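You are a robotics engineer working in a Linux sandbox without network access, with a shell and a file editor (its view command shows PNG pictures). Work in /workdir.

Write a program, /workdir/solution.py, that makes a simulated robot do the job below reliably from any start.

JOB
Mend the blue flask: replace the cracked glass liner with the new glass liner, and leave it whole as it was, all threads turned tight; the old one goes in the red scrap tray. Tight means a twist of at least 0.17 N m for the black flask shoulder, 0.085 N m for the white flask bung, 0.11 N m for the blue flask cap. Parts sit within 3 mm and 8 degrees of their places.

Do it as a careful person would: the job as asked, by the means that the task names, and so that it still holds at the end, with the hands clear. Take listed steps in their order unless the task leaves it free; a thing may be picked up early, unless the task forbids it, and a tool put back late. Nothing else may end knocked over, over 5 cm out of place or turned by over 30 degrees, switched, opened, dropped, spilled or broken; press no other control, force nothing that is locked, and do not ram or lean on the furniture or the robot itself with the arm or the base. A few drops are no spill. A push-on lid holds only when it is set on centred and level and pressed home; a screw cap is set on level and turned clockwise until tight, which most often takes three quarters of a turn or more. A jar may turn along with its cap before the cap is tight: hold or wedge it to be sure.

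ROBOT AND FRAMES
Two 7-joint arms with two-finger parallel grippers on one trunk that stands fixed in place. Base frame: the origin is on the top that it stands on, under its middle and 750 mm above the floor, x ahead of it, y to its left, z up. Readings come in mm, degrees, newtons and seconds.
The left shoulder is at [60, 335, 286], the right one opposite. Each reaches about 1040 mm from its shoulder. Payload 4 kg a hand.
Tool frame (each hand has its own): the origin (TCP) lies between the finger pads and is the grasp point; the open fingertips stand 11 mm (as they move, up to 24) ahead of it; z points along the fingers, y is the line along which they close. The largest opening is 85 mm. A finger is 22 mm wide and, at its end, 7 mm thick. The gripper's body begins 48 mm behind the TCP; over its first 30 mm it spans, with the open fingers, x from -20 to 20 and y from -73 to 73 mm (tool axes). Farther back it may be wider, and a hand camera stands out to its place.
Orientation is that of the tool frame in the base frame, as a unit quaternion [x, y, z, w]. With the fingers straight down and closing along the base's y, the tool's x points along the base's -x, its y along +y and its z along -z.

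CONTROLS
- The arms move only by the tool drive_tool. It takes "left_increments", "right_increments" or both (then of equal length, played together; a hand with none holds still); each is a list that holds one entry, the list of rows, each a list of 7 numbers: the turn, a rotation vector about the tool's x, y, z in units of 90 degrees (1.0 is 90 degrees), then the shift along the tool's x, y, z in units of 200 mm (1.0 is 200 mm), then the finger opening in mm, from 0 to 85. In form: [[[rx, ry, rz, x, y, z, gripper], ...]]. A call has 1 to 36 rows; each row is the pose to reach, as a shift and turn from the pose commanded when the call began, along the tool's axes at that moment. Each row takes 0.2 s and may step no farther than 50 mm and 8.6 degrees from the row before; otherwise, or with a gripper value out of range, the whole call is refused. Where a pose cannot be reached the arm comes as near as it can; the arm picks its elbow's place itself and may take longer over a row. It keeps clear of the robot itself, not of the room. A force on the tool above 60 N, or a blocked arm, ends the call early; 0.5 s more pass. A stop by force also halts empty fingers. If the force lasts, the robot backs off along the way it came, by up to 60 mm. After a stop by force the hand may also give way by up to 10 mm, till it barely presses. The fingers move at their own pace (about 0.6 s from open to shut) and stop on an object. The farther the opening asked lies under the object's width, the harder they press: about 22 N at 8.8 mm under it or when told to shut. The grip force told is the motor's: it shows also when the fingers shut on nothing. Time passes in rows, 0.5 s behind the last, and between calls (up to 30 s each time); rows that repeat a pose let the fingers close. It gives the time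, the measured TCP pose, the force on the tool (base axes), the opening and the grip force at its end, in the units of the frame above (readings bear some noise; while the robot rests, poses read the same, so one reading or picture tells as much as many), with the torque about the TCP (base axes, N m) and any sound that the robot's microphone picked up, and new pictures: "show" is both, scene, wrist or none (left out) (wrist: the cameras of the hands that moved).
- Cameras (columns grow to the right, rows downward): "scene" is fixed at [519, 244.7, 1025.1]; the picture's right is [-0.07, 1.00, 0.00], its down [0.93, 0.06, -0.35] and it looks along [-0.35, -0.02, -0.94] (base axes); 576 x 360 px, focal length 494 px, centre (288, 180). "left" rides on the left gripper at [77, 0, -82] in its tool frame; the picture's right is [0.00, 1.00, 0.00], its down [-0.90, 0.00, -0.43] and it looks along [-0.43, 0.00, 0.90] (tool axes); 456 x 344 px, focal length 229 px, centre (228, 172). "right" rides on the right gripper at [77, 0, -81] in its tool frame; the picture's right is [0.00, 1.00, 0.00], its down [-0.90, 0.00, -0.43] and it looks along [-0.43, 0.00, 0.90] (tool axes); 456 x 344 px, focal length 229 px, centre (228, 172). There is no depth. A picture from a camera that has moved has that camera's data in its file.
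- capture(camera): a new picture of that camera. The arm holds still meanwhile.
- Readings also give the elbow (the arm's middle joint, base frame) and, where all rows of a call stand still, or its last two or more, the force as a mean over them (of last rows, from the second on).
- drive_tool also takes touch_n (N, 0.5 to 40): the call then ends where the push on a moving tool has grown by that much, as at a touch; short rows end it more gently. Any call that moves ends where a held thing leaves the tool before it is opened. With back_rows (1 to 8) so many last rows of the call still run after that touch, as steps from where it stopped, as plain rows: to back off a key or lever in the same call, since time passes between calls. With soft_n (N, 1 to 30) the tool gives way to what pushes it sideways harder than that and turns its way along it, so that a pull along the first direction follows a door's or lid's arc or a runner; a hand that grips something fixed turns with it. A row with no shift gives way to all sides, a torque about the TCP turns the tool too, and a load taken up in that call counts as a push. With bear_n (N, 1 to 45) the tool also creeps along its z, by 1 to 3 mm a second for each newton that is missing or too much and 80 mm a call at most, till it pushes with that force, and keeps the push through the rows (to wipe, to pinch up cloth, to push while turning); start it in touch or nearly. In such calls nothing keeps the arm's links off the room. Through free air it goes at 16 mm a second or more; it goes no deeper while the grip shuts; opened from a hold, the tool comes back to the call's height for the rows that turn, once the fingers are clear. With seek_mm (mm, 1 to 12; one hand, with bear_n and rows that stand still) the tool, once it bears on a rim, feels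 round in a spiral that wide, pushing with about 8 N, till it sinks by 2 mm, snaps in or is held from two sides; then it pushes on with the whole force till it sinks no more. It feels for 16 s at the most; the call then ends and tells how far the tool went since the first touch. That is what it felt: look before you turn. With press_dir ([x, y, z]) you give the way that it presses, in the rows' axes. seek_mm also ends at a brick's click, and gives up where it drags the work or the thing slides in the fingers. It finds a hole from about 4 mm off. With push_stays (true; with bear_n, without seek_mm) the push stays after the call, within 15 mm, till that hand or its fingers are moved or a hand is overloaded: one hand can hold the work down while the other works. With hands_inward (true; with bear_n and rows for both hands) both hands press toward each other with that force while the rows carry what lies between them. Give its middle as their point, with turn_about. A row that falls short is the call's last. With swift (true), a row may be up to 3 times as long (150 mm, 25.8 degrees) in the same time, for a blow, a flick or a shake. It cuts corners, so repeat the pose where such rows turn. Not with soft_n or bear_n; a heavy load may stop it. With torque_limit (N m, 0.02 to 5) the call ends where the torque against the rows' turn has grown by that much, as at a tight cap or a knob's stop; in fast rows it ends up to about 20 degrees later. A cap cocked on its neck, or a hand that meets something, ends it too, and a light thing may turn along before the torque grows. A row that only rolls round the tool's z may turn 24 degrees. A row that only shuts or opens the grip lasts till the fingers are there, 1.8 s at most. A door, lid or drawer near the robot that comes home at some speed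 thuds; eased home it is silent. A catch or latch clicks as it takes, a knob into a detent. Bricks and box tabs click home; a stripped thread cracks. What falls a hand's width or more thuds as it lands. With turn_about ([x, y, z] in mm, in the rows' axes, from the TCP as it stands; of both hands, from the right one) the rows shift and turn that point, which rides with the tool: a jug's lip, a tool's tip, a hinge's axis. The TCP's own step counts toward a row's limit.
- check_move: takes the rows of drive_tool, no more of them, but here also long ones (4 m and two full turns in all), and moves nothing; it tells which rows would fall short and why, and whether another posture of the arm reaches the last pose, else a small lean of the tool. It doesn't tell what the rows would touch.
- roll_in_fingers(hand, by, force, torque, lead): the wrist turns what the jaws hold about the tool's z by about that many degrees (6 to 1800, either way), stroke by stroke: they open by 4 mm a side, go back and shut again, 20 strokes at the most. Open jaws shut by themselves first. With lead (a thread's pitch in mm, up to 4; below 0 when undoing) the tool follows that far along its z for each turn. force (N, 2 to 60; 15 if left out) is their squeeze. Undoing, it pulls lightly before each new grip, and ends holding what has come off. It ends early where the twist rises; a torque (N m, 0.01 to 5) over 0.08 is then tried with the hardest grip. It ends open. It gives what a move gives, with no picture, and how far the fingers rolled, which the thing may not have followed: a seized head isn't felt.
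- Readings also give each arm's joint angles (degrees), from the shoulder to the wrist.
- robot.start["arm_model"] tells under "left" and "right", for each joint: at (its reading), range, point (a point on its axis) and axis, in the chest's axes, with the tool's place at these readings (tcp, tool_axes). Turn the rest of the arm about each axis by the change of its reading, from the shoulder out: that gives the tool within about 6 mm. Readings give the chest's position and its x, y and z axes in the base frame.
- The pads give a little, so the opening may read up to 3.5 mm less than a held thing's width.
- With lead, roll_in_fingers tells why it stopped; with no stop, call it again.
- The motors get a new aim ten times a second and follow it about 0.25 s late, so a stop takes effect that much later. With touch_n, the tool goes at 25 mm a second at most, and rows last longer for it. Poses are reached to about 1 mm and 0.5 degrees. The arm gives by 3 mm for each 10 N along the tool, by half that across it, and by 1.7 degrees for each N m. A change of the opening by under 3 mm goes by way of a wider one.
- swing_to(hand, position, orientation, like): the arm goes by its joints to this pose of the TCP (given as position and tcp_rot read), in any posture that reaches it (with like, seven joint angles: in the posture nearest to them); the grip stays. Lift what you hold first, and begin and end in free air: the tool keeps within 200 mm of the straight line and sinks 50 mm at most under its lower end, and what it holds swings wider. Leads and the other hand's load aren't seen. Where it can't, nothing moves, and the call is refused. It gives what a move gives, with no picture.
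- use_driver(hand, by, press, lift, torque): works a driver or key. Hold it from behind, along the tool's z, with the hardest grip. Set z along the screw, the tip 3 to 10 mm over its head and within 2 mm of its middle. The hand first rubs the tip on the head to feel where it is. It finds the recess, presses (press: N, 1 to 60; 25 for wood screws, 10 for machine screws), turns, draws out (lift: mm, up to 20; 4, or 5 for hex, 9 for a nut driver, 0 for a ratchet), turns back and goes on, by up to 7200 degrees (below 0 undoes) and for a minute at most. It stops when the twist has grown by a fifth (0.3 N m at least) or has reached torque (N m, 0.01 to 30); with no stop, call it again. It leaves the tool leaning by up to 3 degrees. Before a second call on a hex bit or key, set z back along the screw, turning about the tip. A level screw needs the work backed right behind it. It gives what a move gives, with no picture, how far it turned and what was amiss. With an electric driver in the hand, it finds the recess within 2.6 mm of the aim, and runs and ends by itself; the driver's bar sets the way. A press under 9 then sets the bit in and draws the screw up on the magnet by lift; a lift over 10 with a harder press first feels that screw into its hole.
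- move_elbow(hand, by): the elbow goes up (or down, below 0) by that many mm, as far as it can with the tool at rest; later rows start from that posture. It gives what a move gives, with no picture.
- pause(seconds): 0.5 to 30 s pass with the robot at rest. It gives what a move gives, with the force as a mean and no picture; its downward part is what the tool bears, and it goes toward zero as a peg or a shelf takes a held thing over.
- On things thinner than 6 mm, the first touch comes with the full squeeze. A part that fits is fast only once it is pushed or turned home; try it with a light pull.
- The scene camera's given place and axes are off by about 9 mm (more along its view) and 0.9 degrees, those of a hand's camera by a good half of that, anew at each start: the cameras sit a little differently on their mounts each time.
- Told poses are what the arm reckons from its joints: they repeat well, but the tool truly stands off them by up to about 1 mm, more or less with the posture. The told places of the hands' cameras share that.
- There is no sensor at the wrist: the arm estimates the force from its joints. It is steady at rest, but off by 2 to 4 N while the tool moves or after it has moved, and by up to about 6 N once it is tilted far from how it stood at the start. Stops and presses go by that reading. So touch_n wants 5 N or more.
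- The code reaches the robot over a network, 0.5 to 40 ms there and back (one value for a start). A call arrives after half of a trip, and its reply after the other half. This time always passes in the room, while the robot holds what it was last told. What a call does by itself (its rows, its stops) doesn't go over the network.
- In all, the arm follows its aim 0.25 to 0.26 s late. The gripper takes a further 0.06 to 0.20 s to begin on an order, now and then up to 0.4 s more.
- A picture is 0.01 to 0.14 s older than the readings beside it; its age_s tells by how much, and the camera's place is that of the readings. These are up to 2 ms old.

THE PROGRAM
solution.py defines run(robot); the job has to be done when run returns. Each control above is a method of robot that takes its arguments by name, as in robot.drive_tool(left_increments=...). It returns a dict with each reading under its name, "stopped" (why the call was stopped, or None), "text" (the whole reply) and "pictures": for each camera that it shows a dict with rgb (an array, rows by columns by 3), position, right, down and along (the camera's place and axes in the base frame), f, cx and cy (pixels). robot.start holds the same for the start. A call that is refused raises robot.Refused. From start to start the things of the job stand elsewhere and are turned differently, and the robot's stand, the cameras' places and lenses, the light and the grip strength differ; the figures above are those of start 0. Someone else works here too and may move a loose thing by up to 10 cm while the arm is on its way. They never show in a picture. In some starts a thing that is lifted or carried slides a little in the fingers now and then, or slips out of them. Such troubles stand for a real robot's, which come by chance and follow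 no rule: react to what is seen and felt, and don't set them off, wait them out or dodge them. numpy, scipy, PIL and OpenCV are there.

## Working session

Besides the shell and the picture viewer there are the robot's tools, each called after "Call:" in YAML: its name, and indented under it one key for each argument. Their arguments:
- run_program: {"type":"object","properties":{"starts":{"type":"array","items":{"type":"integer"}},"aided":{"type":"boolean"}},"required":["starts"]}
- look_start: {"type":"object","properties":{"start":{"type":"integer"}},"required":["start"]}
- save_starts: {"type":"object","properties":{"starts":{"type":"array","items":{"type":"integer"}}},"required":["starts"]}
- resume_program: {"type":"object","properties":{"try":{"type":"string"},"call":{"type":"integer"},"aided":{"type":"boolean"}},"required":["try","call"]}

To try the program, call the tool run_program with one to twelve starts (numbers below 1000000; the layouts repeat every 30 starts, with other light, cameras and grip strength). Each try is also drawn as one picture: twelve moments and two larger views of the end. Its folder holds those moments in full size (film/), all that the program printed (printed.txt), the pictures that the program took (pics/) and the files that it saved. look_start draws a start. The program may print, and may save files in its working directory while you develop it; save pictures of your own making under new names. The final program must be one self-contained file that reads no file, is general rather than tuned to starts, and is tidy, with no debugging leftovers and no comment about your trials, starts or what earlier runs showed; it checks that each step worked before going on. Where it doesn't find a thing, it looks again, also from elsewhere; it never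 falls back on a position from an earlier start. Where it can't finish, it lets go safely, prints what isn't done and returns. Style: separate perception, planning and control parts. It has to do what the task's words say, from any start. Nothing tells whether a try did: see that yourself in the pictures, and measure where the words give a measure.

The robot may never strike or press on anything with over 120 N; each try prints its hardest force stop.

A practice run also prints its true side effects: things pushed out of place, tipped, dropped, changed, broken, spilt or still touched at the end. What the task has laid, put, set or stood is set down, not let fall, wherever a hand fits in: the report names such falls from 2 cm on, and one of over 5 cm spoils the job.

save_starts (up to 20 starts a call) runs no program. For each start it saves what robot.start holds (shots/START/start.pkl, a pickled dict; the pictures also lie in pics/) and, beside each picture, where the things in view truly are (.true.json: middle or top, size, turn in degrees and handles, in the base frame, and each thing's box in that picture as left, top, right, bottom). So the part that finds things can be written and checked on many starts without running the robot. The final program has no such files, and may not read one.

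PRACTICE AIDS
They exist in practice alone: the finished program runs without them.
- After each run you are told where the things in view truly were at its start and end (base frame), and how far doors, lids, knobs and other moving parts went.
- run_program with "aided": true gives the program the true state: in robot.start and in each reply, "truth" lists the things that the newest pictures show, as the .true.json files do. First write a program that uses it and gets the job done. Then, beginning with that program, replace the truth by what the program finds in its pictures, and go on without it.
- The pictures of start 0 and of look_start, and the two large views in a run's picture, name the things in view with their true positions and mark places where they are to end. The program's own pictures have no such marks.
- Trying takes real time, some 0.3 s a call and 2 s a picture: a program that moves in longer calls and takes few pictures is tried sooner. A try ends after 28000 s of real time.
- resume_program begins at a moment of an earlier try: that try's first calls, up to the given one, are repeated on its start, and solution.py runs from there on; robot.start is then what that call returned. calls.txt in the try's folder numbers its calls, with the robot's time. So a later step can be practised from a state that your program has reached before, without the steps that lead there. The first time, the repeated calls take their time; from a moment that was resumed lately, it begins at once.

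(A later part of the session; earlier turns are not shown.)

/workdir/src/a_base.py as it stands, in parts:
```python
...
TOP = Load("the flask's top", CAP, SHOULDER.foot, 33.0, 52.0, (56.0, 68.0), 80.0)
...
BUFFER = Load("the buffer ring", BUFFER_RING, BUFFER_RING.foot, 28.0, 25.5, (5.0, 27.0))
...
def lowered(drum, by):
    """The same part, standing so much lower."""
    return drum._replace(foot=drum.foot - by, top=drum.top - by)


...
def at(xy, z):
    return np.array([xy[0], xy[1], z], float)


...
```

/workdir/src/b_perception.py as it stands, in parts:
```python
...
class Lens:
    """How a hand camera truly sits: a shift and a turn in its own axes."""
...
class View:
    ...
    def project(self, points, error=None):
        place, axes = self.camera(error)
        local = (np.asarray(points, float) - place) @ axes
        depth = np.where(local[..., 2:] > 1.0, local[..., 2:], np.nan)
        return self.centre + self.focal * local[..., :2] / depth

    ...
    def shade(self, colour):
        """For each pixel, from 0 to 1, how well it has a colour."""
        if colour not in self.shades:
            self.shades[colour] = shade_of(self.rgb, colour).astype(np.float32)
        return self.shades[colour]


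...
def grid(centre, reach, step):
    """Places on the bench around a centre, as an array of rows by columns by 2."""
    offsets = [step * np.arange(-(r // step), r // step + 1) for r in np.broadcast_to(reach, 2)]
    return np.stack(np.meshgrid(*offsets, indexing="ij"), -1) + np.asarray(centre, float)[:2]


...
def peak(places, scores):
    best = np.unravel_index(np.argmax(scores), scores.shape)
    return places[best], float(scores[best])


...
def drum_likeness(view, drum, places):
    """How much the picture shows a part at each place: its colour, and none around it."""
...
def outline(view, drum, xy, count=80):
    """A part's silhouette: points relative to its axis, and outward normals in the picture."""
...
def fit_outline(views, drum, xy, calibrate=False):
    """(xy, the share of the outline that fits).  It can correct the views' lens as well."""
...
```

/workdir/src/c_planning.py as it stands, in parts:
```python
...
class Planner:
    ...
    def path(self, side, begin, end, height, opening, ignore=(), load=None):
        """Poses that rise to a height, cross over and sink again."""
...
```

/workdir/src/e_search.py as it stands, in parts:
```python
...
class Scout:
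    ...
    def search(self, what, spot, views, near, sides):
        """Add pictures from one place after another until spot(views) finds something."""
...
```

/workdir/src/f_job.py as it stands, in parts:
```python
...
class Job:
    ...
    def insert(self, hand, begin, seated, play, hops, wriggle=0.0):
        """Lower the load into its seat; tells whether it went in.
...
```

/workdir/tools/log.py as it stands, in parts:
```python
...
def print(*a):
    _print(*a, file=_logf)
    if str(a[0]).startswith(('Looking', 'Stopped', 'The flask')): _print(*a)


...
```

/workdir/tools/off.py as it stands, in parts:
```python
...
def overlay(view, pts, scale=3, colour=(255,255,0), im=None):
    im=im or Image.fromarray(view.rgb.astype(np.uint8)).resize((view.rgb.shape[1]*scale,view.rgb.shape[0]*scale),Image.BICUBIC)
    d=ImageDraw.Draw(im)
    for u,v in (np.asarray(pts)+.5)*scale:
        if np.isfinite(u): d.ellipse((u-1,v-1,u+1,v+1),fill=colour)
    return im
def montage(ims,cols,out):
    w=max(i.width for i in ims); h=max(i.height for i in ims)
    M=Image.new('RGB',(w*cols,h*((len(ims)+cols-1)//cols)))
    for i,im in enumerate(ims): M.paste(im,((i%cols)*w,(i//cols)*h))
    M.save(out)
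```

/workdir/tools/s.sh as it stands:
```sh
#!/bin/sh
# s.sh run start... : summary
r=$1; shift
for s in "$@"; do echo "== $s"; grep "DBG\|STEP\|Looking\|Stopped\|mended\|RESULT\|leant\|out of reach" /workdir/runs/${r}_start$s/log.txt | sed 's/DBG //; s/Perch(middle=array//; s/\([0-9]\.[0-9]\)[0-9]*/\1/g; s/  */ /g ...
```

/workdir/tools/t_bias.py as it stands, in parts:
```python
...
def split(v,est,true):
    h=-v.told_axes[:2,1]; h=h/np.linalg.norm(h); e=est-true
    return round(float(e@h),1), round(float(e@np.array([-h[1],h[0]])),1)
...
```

View /workdir/runs/064_start47/film.png

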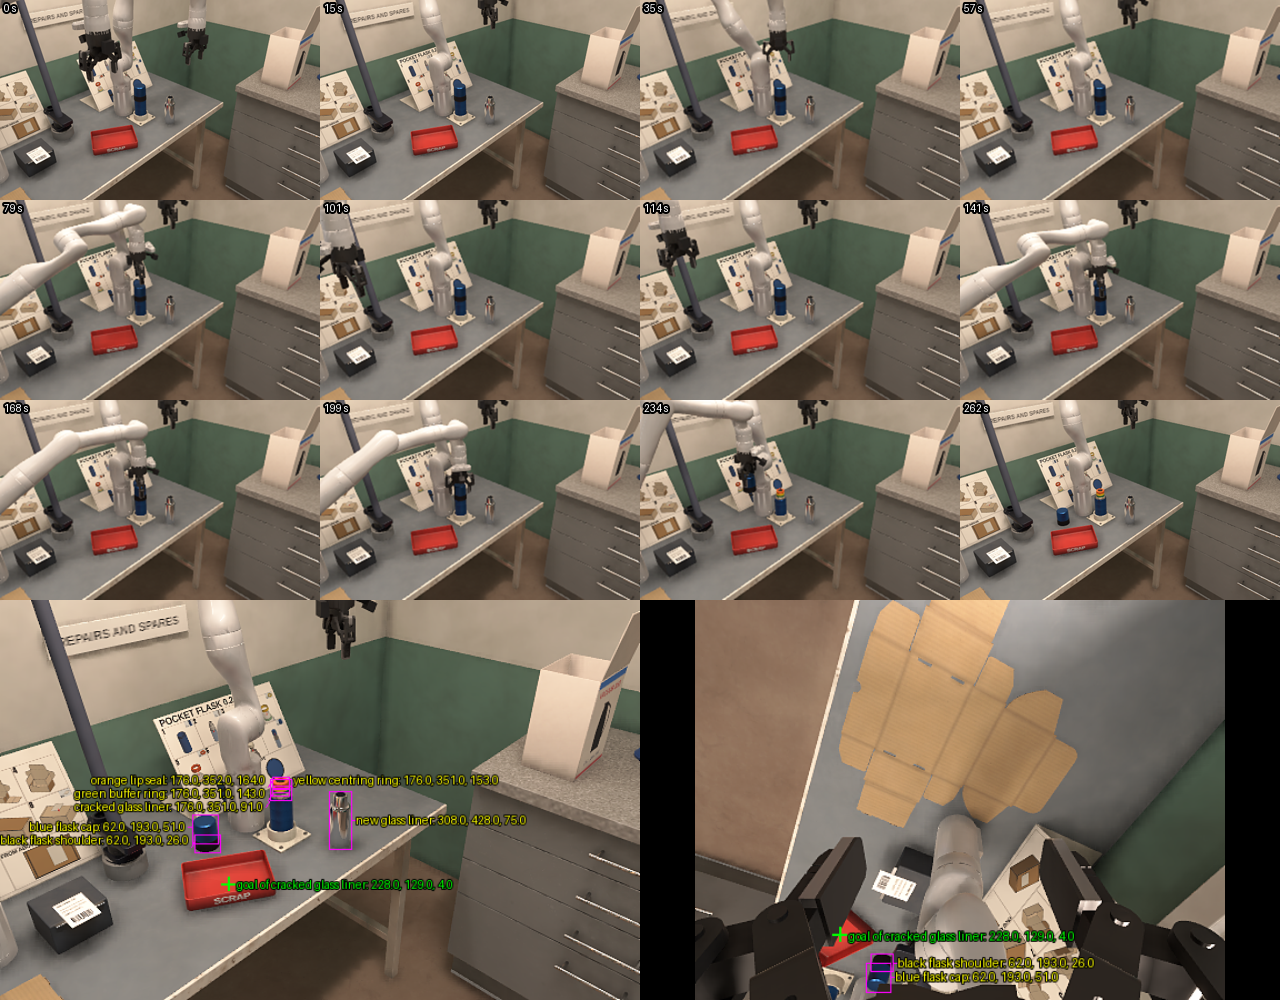

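```bash
cd /workdir; W=200 tools/s.sh 064 36 | cut -c1-1800; grep -n -B8 "Looking again" runs/064_start36/log.txt | grep "look \|Looking" | cut -c1-200 | head -60
```

```text
== 36
S0@0
S1@33;ledge 163.8 163.8;ledge 170.0 163.8;set down the flask's top 52.5 52.0
S2@91;set down the pair of upper rings 24.7 24.0
S3@101;neck [125.1 48.2];perch 0.7 ([125.1, 48.2, 143.5 ]), tilt=0.0, toward=0.0);strip 6.0 189.9 36.4;stripped 190.3 18.5;set down the buffer ring 24.3 25.5
S4@123;set down the cracked liner 155.5 155.0
S5@134;hover the new liner [ 61. -207.4] [ 60.2 -206.8];insert [0. 0.] 247.2 167.0;insert [-1.3 0. ] 247.2 167.0;insert [1.3 0. ] 247.1 167.0;insert [0.7 1.1] 247.3 167.0;insert [-0.7 -1.1] 247.2 167.0;insert [-0.6 1.1] 246.9 167.0;insert [ 0.7 -1.1] 247.2 167.0;insert [-2. -1.2] 247.1 167.0;insert [2. 1.1] 246.9 167.0;insert [0. 2.3] 167.4 167.0
S6@218;press 15.5 166.7 166.0;neck [126.2 50.3];Looking again: the buffer ring is not where it was.
S6@244;press 15.5 166.7 166.0;neck [126.1 50.1];Looking again: the buffer ring is not where it was.
S6@270;press 15.5 166.6 166.0;neck [126.2 50.3];Looking again: the buffer ring is not where it was.
S6@296;press 15.5 166.8 166.0;neck [126.2 50.2];Looking again: the buffer ring is not where it was.
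S6@321;press 15.5 166.6 166.0;neck [126.1 50.4];hover the buffer ring [182.2 -72.1] None;insert [0. 0.] 189.9 190.1;neck [125.8 50.3];perch 0.8 ([125.8, 50.3, 143.5 ]), tilt=0.0, toward=0.0)
S7@360;neck [126.0 50.2];hover the pair of upper rings [244. 9.] None;seals 172.0;press 27.0 169.2 169.0
S8@397;Looking again: the flask's top is not where it was.
S8@412;Looking again: the flask's top is not where it was.
S8@426;Looking again: the flask's top is not where it was.
S8@440;Looking again: the flask's top is not where it was.
S8@453;Looking again: the flask's top is not where it was.
S8@466;Looking again: the flask's top is not where it was.;Stopped: a part keeps going astray. Not done: put the top back; screw the shoulder tight; make sure that the cap is tight.;
258-#229 look left new:[125,51,91]y-42t0 green:[182,-71,5]y-77t0 yellow:[243,11,5]y-58t0 orange:[243,11,16]y-59t0 shoulder:[242,119,26]y-147t0 cap:[242,119,51]y-147t0 cracked:[236,336,79]y-28t0 case:[
260-#231 look left new:[125,51,91]y-42t0 green:[182,-71,5]y-77t0 yellow:[243,11,5]y-58t0 orange:[243,11,16]y-59t0 shoulder:[242,119,26]y-147t0 cap:[242,119,51]y-147t0 cracked:[236,336,79]y-28t0 case:[
265-#235 look left new:[125,51,91]y-42t0 green:[182,-71,5]y-77t0 yellow:[243,11,5]y-58t0 orange:[243,11,16]y-59t0 shoulder:[242,119,26]y-147t0 cap:[242,119,51]y-147t0 cracked:[236,336,79]y-28t0 case:[
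266:Looking again: the buffer ring is not where it was.
288-#255 look left new:[125,51,91]y-42t0 green:[182,-71,5]y-77t0 yellow:[243,11,5]y-58t0 orange:[243,11,16]y-59t0 shoulder:[242,119,26]y-147t0 cap:[242,119,51]y-147t0 cracked:[236,336,79]y-28t0 case:[
290-#257 look left new:[125,51,91]y-42t0 green:[182,-71,5]y-77t0 yellow:[243,11,5]y-58t0 orange:[243,11,16]y-59t0 shoulder:[242,119,26]y-147t0 cap:[242,119,51]y-147t0 case:[125,51,69]y-86t0 tray:[239,
295-#261 look left new:[125,51,91]y-42t0 green:[182,-71,5]y-77t0 yellow:[243,11,5]y-58t0 orange:[243,11,16]y-59t0 shoulder:[242,119,26]y-147t0 cap:[242,119,51]y-147t0 cracked:[236,336,79]y-28t0 case:[
296:Looking again: the buffer ring is not where it was.
317-#280 look left new:[125,51,91]y-43t0 green:[182,-71,5]y-77t0 yellow:[243,11,5]y-58t0 orange:[243,11,16]y-59t0 shoulder:[242,119,26]y-147t0 cap:[242,119,51]y-147t0 cracked:[236,336,79]y-28t0 case:[
319-#282 look left new:[125,51,91]y-43t0 green:[182,-71,5]y-77t0 yellow:[243,11,5]y-58t0 orange:[243,11,16]y-59t0 shoulder:[242,119,26]y-147t0 cap:[242,119,51]y-147t0 case:[125,51,69]y-86t0 tray:[239,
324-#286 look left new:[125,51,91]y-43t0 green:[182,-71,5]y-77t0 yellow:[243,11,5]y-58t0 orange:[243,11,16]y-59t0 shoulder:[242,119,26]y-147t0 cap:[242,119,51]y-147t0 cracked:[236,336,79]y-28t0 case:[
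325:Looking again: the buffer ring is not where it was.
347-#306 look left new:[125,51,91]y-43t0 green:[182,-71,5]y-77t0 yellow:[243,11,5]y-58t0 orange:[243,11,16]y-59t0 shoulder:[242,119,26]y-147t0 cap:[242,119,51]y-147t0 cracked:[236,336,79]y-28t0 case:[
349-#308 look left new:[125,51,91]y-43t0 green:[182,-71,5]y-77t0 yellow:[243,11,5]y-58t0 orange:[243,11,16]y-59t0 shoulder:[242,119,26]y-147t0 cap:[242,119,51]y-147t0 case:[125,51,69]y-86t0 tray:[239,
354-#312 look left new:[125,51,91]y-43t0 green:[182,-71,5]y-77t0 yellow:[243,11,5]y-58t0 orange:[243,11,16]y-59t0 shoulder:[242,119,26]y-147t0 cap:[242,119,51]y-147t0 cracked:[236,336,79]y-28t0 case:[
355:Looking again: the buffer ring is not where it was.
459-#403 look left new:[125,51,91]y-43t0 green:[125,52,143]y-78t0 yellow:[126,51,153]y-22t0 orange:[126,51,164]y-25t0 shoulder:[242,119,26]y-147t0 cap:[242,119,51]y-147t0 cracked:[236,336,79]y-28t0 ca
460:Looking again: the flask's top is not where it was.
469-#412 look left new:[125,51,91]y-43t0 green:[125,52,143]y-78t0 yellow:[126,51,153]y-22t0 orange:[126,51,164]y-25t0 shoulder:[242,119,26]y-147t0 cap:[242,119,51]y-147t0 case:[125,51,69]y-86t0 tray:[
475-#417 look left new:[125,51,91]y-43t0 green:[125,52,143]y-78t0 yellow:[126,51,153]y-22t0 orange:[126,51,164]y-25t0 shoulder:[242,119,26]y-147t0 cap:[242,119,51]y-147t0 cracked:[236,336,79]y-28t0 ca
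476:Looking again: the flask's top is not where it was.
485-#426 look left new:[125,51,91]y-43t0 green:[125,52,143]y-78t0 yellow:[126,51,153]y-22t0 orange:[126,51,164]y-25t0 shoulder:[242,119,26]y-147t0 cap:[242,119,51]y-147t0 case:[125,51,69]y-86t0 tray:[
491-#431 look left new:[125,51,91]y-43t0 green:[125,52,143]y-78t0 yellow:[126,51,153]y-22t0 orange:[126,51,164]y-25t0 shoulder:[242,119,26]y-147t0 cap:[242,119,51]y-147t0 cracked:[236,336,79]y-28t0 ca
492:Looking again: the flask's top is not where it was.
499-#438 look left new:[125,51,91]y-43t0 green:[125,52,143]y-78t0 yellow:[126,51,153]y-22t0 orange:[126,51,164]y-25t0 shoulder:[242,119,26]y-147t0 cap:[242,119,51]y-147t0 cracked:[236,336,79]y-28t0 ca
501-#440 look left new:[125,51,91]y-43t0 green:[125,52,143]y-78t0 yellow:[126,51,153]y-22t0 orange:[126,51,164]y-25t0 shoulder:[242,119,26]y-147t0 cap:[242,119,51]y-147t0 case:[125,51,69]y-86t0 tray:[
506-#444 look left new:[125,51,91]y-43t0 green:[125,52,143]y-78t0 yellow:[126,51,153]y-22t0 orange:[126,51,164]y-25t0 shoulder:[242,119,26]y-147t0 cap:[242,119,51]y-147t0 cracked:[236,336,79]y-28t0 ca
507:Looking again: the flask's top is not where it was.
514-#451 look left new:[125,51,91]y-43t0 green:[125,52,143]y-78t0 yellow:[126,51,153]y-22t0 orange:[126,51,164]y-25t0 shoulder:[242,119,26]y-147t0 cap:[242,119,51]y-147t0 cracked:[236,336,79]y-28t0 ca
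516-#453 look left new:[125,51,91]y-43t0 green:[125,52,143]y-78t0 yellow:[126,51,153]y-22t0 orange:[126,51,164]y-25t0 shoulder:[242,119,26]y-147t0 cap:[242,119,51]y-147t0 cracked:[236,336,79]y-28t0 ca
521-#457 look left new:[125,51,91]y-43t0 green:[125,52,143]y-78t0 yellow:[126,51,153]y-22t0 orange:[126,51,164]y-25t0 shoulder:[242,119,26]y-147t0 cap:[242,119,51]y-147t0 cracked:[236,336,79]y-28t0 ca
522:Looking again: the flask's top is not where it was.
529-#464 look left new:[125,51,91]y-43t0 green:[125,52,143]y-78t0 yellow:[126,51,153]y-22t0 orange:[126,51,164]y-25t0 shoulder:[242,119,26]y-147t0 cap:[242,119,51]y-147t0 cracked:[236,336,79]y-28t0 ca
531-#466 look left new:[125,51,91]y-43t0 green:[125,52,143]y-78t0 yellow:[126,51,153]y-22t0 orange:[126,51,164]y-25t0 shoulder:[242,119,26]y-147t0 cap:[242,119,51]y-147t0 case:[125,51,69]y-86t0 tray:[
536-#470 look left new:[125,51,91]y-43t0 green:[125,52,143]y-78t0 yellow:[126,51,153]y-22t0 orange:[126,51,164]y-25t0 shoulder:[242,119,26]y-147t0 cap:[242,119,51]y-147t0 cracked:[236,336,79]y-28t0 ca
537:Looking again: the flask's top is not where it was.
```

```bash
cd /workdir; cat > tools/t_hover.py <<'E'
import sys; sys.path.insert(0,'/workdir/tools')
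from off import *
def lens_of(run,side):
    st=pickle.load(open(sorted(glob.glob(f'{run}/state*.pkl'))[1],'rb')); L=Lens(); L.error=st['hands'][side]['err']; return L
run='/workdir/runs/064_start36'; ims=[]
for n,load,xy in ((235,BUFFER,(182,-71.5)),(261,BUFFER,(182,-71.5)),(403,TOP,(242,119)),(417,TOP,(242,119))):
    v=load_v=globals()['load'] if False else None
E
cat > tools/t_hover.py <<'E'
import sys; sys.path.insert(0,'/workdir/tools')
from off import *
import off
def lens_of(run,side):
    st=pickle.load(open(f'{run}/state1.pkl','rb')); L=Lens(); L.error=st['hands'][side]['err']; return L
run='/workdir/runs/064_start36'; ims=[]
for n,ld,xy in ((235,BUFFER,(182,-71.5)),(261,BUFFER,(182,-71.5)),(403,TOP,(242,119)),(417,TOP,(242,119))):
    v=off.load(f'{run}/pics/{n:03d}_left.png',lens_of(run,'left')); d=lowered(ld.drum,ld.seat)
    places=grid(xy,45.0,1.5 if d.bore else 4.0); p,l=peak(places,drum_likeness(v,d,places)); f,s=fit_outline([v],d,p)
    print(n,v.told_place,p,l,f,s, v.lens.error.round(2))
    im=overlay(v,v.project(outline(v,d,np.array(xy))[0]+at(xy,0)),2); ims.append(im)
    ims.append(Image.fromarray((v.shade(d.colour)*255).astype(np.uint8)).resize(im.size).convert('RGB'))
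montage([ims[0],ims[1],ims[4],ims[5]],2,'/workdir/view/a.png')
E
python tools/t_hover.py
```

```text
Traceback (most recent call last):
  File "/workdir/tools/t_hover.py", line 8, in <module>
    v=off.load(f'{run}/pics/{n:03d}_left.png',lens_of(run,'left')); d=lowered(ld.drum,ld.seat)
  File "/workdir/tools/off.py", line 7, in load
    d=json.load(open(png[:-4]+'.json')); d['rgb']=np.array(Image.open(png).convert('RGB'))
                ~~~~^^^^^^^^^^^^^^^^^^
FileNotFoundError: [Errno 2] No such file or directory: '/workdir/runs/064_start36/pics/235_left.json'
```

View /workdir/view/a.png

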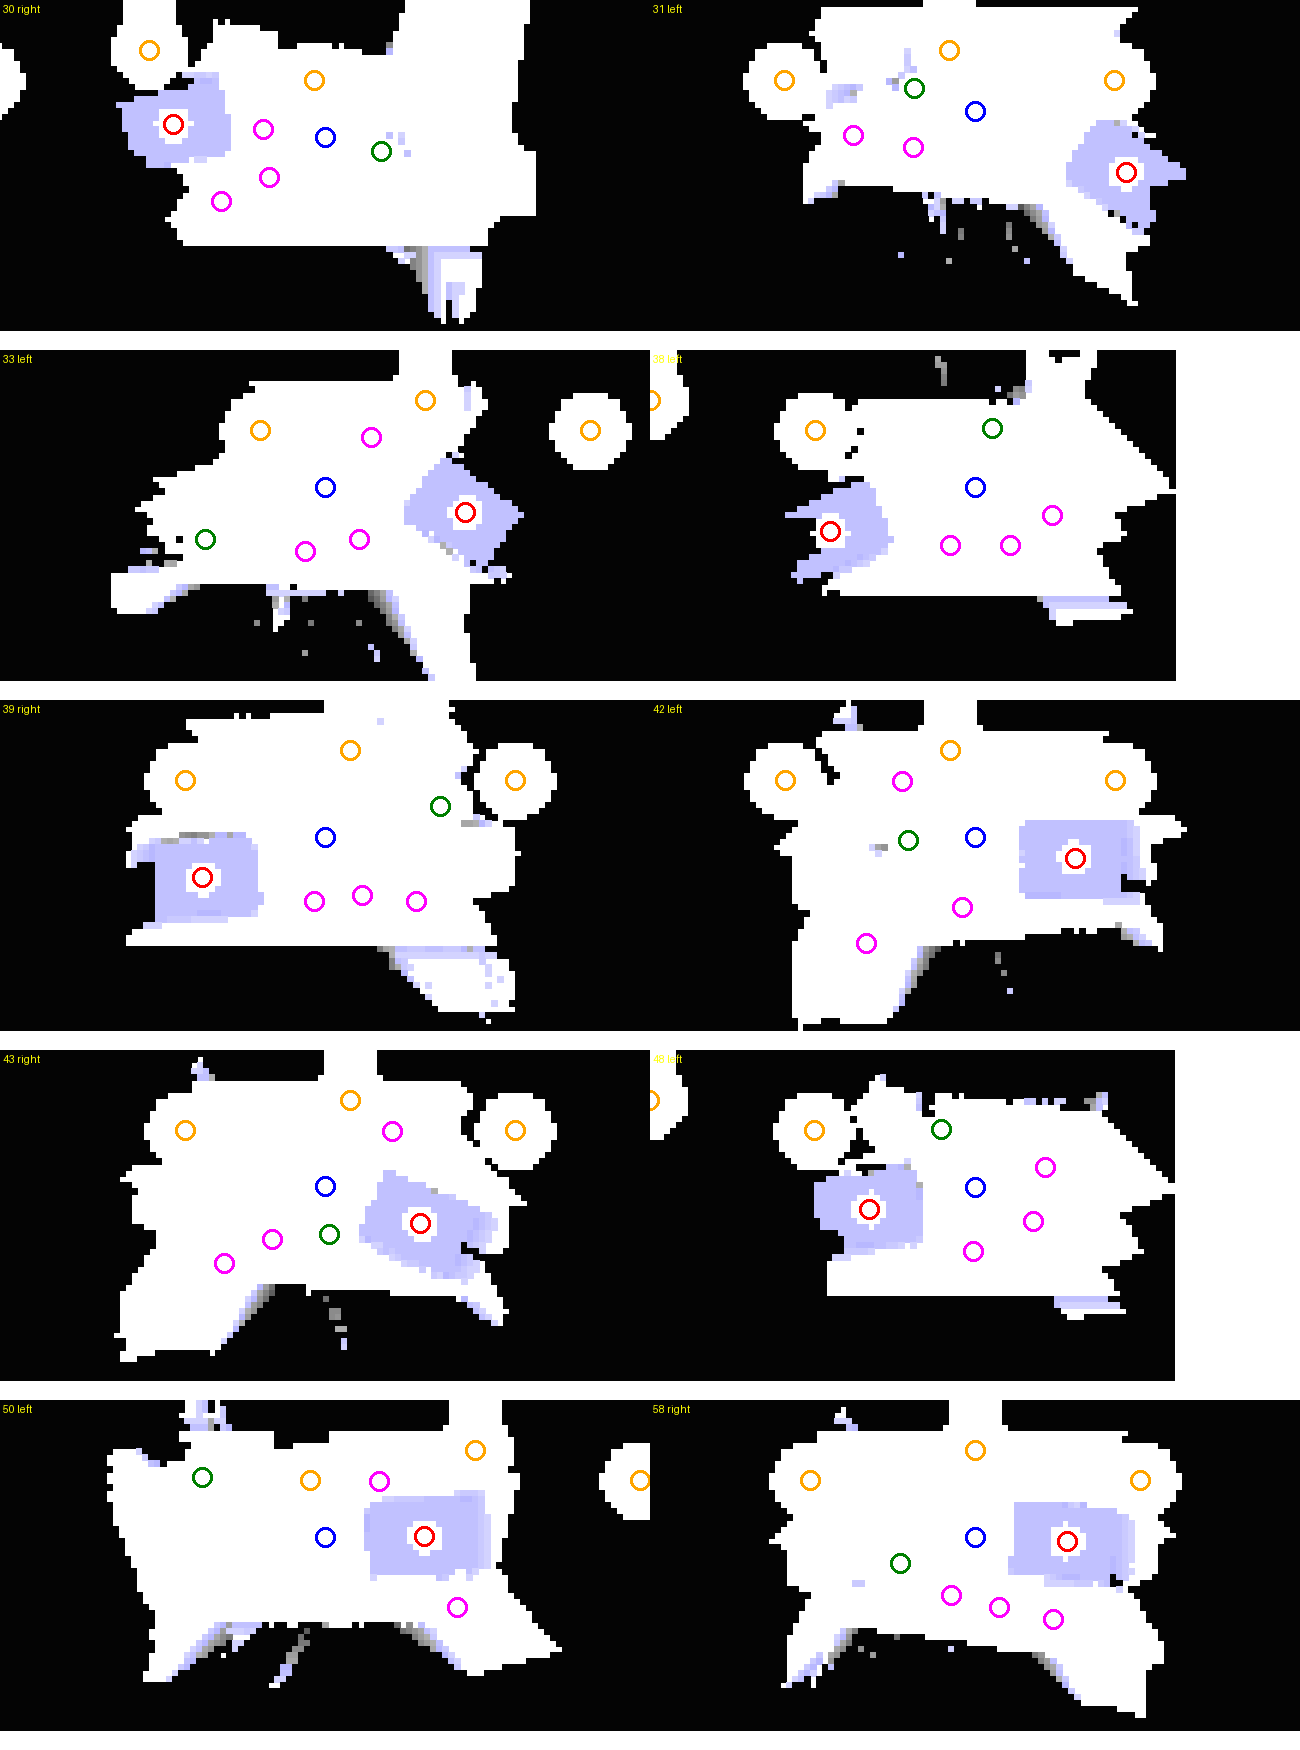

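```bash
cd /workdir; for s in 36 80 40 32; do echo $s; ls runs/064_start$s/pics/*.png | xargs -n1 basename | tr '\n' ' '; echo; grep -n -B1 "Looking again" runs/064_start$s/log.txt | cut -c1-90; done
```

```text
36
000_left.png 000_right.png 000_scene.png 007_scene.png 011_left.png 014_left.png 017_left.png 019_left.png 022_left.png 025_left.png 031_right.png 035_right.png 038_right.png 040_right.png 043_right.png 046_right.png 110_left.png 130_left.png 133_left.png 135_left.png 161_left.png 168_left.png 170_left.png 174_left.png 177_left.png 179_left.png 265_left.png 267_left.png 269_left.png 273_left.png 279_left.png 281_left.png 283_left.png 293_left.png 295_left.png 297_left.png 301_left.png 307_left.png 309_left.png 311_left.png 320_left.png 322_left.png 324_left.png 328_left.png 335_left.png 337_left.png 339_left.png 347_left.png 350_left.png 352_left.png 356_left.png 361_left.png 363_left.png 366_left.png 374_left.png 376_left.png 378_left.png 383_left.png 385_left.png 392_left.png 395_left.png 402_left.png 404_left.png 407_left.png 411_right.png 414_right.png 416_right.png 421_right.png 424_right.png 452_left.png 457_left.png 459_left.png 461_left.png 466_left.png 472_left.png 474_left.png 476_left.png 481_left.png 486_left.png 488_left.png 490_left.png 495_left.png 500_left.png 502_left.png 504_left.png 508_left.png 513_left.png 515_left.png 517_left.png 522_left.png 527_left.png 529_left.png 531_left.png 
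265-#235 look left new:[125,51,91]y-42t0 green:[182,-71,5]y-77t0 yellow:[243,11,5]y-58t0 o
266:Looking again: the buffer ring is not where it was.
--
295-#261 look left new:[125,51,91]y-42t0 green:[182,-71,5]y-77t0 yellow:[243,11,5]y-58t0 o
296:Looking again: the buffer ring is not where it was.
--
324-#286 look left new:[125,51,91]y-43t0 green:[182,-71,5]y-77t0 yellow:[243,11,5]y-58t0 o
325:Looking again: the buffer ring is not where it was.
--
354-#312 look left new:[125,51,91]y-43t0 green:[182,-71,5]y-77t0 yellow:[243,11,5]y-58t0 o
355:Looking again: the buffer ring is not where it was.
--
459-#403 look left new:[125,51,91]y-43t0 green:[125,52,143]y-78t0 yellow:[126,51,153]y-22t
460:Looking again: the flask's top is not where it was.
--
475-#417 look left new:[125,51,91]y-43t0 green:[125,52,143]y-78t0 yellow:[126,51,153]y-22t
476:Looking again: the flask's top is not where it was.
--
491-#431 look left new:[125,51,91]y-43t0 green:[125,52,143]y-78t0 yellow:[126,51,153]y-22t
492:Looking again: the flask's top is not where it was.
--
506-#444 look left new:[125,51,91]y-43t0 green:[125,52,143]y-78t0 yellow:[126,51,153]y-22t
507:Looking again: the flask's top is not where it was.
--
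521-#457 look left new:[125,51,91]y-43t0 green:[125,52,143]y-78t0 yellow:[126,51,153]y-22t
522:Looking again: the flask's top is not where it was.
--
536-#470 look left new:[125,51,91]y-43t0 green:[125,52,143]y-78t0 yellow:[126,51,153]y-22t
537:Looking again: the flask's top is not where it was.
80
000_left.png 000_right.png 000_scene.png 006_scene.png 008_right.png 011_right.png 014_right.png 017_right.png 020_right.png 023_right.png 029_left.png 032_left.png 034_left.png 037_left.png 040_left.png 043_left.png 046_left.png 050_left.png 128_left.png 151_left.png 154_left.png 156_left.png 182_left.png 192_right.png 195_right.png 197_right.png 201_right.png 203_right.png 233_left.png 235_left.png 237_left.png 242_left.png 244_left.png 251_left.png 254_left.png 262_left.png 264_left.png 266_left.png 269_left.png 272_left.png 274_left.png 279_left.png 281_left.png 308_left.png 313_left.png 315_left.png 317_left.png 323_left.png 325_left.png 407_scene.png 
294-#263 look left new:[175,-301,91]y-88t0 shoulder:[328,-36,26]y-20t0 cap:[328,-36,51]y-2
295:Looking again: the flask's top is not where it was.
40
000_left.png 000_right.png 000_scene.png 007_scene.png 010_right.png 013_right.png 016_right.png 018_right.png 021_right.png 024_right.png 031_left.png 034_left.png 037_left.png 039_left.png 042_left.png 045_left.png 110_right.png 131_right.png 134_right.png 136_right.png 163_right.png 170_right.png 173_right.png 177_right.png 180_right.png 182_right.png 287_right.png 289_right.png 291_right.png 296_right.png 298_right.png 305_right.png 308_right.png 316_right.png 318_right.png 320_right.png 323_right.png 326_right.png 328_right.png 332_right.png 334_right.png 368_right.png 373_right.png 375_right.png 377_right.png 381_right.png 383_right.png 449_scene.png 
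368-#324 look right new:[174,-100,91]y-99t0 green:[174,-100,143]y-84t0 yellow:[174,-99,153
369:Looking again: the flask's top is not where it was.
32
000_left.png 000_right.png 000_scene.png 006_scene.png 009_right.png 012_right.png 015_right.png 017_right.png 020_right.png 023_right.png 030_left.png 033_left.png 036_left.png 038_left.png 041_left.png 044_left.png 114_right.png 116_right.png 119_right.png 121_right.png 125_right.png 128_right.png 143_right.png 145_right.png 148_right.png 166_right.png 168_right.png 170_right.png 180_right.png 187_right.png 189_right.png 192_right.png 195_right.png 197_right.png 218_right.png 220_right.png 223_right.png 227_right.png 232_right.png 235_right.png 237_right.png 247_right.png 249_right.png 251_right.png 255_right.png 261_right.png 263_right.png 265_right.png 276_right.png 278_right.png 280_right.png 285_right.png 290_right.png 292_right.png 294_right.png 303_right.png 305_right.png 307_right.png 311_right.png 317_right.png 319_right.png 321_right.png 330_right.png 332_right.png 334_right.png 338_right.png 343_right.png 346_right.png 348_right.png 358_right.png 360_right.png 363_right.png 367_right.png 372_right.png 374_right.png 376_right.png 
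87-#83 [203.2] r n=3  p=[175.6, -101.1, 299.7] yaw=-117 tilt=0.2 F=[0.6, 0.3, 0.9] w=0.0 S
88:Looking again: the flask's top slipped out of the fingers.
--
142-#129 [315.8] r n=30  p=[265.6, 192.1, 149.7] yaw=-231 tilt=0.7 F=[-0.3, -1.1, -1.3] w=
143:Looking again: the buffer ring slipped out of the fingers.
--
212-#189 look right new:[176,-101,91]y102t0 green:[215,349,10]y-115t162 shoulder:[89,-31,4
213:Looking again: the buffer ring is not where it was.
--
242-#215 look right new:[176,-101,91]y102t0 green:[215,349,10]y-115t162 shoulder:[89,-31,4
243:Looking again: the buffer ring is not where it was.
--
273-#242 look right new:[176,-101,91]y102t0 green:[215,349,10]y-115t162 shoulder:[89,-31,4
274:Looking again: the buffer ring is not where it was.
--
302-#267 look right new:[176,-101,91]y102t0 green:[215,349,10]y-115t162 shoulder:[89,-31,4
303:Looking again: the buffer ring is not where it was.
--
331-#292 look right new:[176,-101,91]y102t0 green:[215,349,10]y-115t162 shoulder:[89,-31,4
332:Looking again: the buffer ring is not where it was.
--
362-#319 look right new:[176,-101,91]y102t0 green:[215,349,10]y-115t162 shoulder:[89,-31,4
363:Looking again: the buffer ring is not where it was.
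```

```bash
cd /workdir; cat >> tools/off.py <<'E'
def pics_of(run):
    looks=[int(l.split()[0][1:]) for l in open(f'{run}/log.txt') if re.match(r'#\d+ look',l)]
    files=[f for f in sorted(glob.glob(f'{run}/pics/[0-9]*.png')) if not os.path.basename(f).startswith('000')]
    return dict(zip(looks,files))
def lens_of(run,side):
    L=Lens()
    if os.path.exists(f'{run}/state1.pkl'): L.error=pickle.load(open(f'{run}/state1.pkl','rb'))['hands'][side]['err']
    return L
def view_of(run,n):
    f=pics_of(run)[n]; side=f[:-4].split('_')[-1]
    return load(f, lens_of(run,side) if side!='scene' else None)
E
cat > tools/t_hover.py <<'E'
import sys; sys.path.insert(0,'/workdir/tools')
from off import *
ims=[]
for s,n,ld,xy in ((36,235,BUFFER,(182,-71.5)),(36,403,TOP,(242,119)),(80,263,TOP,(328,-36)),(40,324,TOP,None)):
    run=f'/workdir/runs/064_start{s}'
    if xy is None:
        l=[l for l in open(run+'/log.txt') if l.startswith(f'#{n} ')][0]; xy=eval(re.search(r'cap:(\[.*?\])',l).group(1))[:2]
    v=view_of(run,n); d=lowered(ld.drum,ld.seat)
    places=grid(xy,45.0,1.5 if d.bore else 4.0); p,l=peak(places,drum_likeness(v,d,places)); f,sh=fit_outline([v],d,p)
    print(s,n,v.told_place,xy,p,round(l,2),f.round(1),sh, v.lens.error.round(2))
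    im=overlay(v,v.project(outline(v,d,np.array(xy))[0]+at(xy,0)),2); ims.append(im)
    ims.append(Image.fromarray((v.shade(d.colour)*255).astype(np.uint8)).resize(im.size).convert('RGB'))
montage([i.crop((200,60,712,560)) for i in ims],4,'/workdir/view/a.png')
E
python tools/t_hover.py
```

```text
36 235 [ 205.6 -144.6  317.1] (182, -71.5) [182. -73.] 0.59 [182.1 -73.6] 0.1875 [ 2.23 -7.46  3.77 -0.04 -0.09  0.15]
36 403 [228.5  45.2 316.8] (242, 119) [242. 123.] 0.91 [241.6 116.9] 0.225 [ 2.23 -7.46  3.77 -0.04 -0.09  0.15]
80 263 [342.9  38.9 318.3] (328, -36) [328. -40.] 0.96 [328.5 -35.2] 0.3 [ 0.17 -0.47  8.14 -0.49 -0.17 -0.12]
40 324 [320.1  53.5 316.3] [278, -14] [274. -14.] 0.95 [278.3 -10.1] 0.2875 [ 3.14  0.33 13.52  0.21  0.1  -0.13]
```

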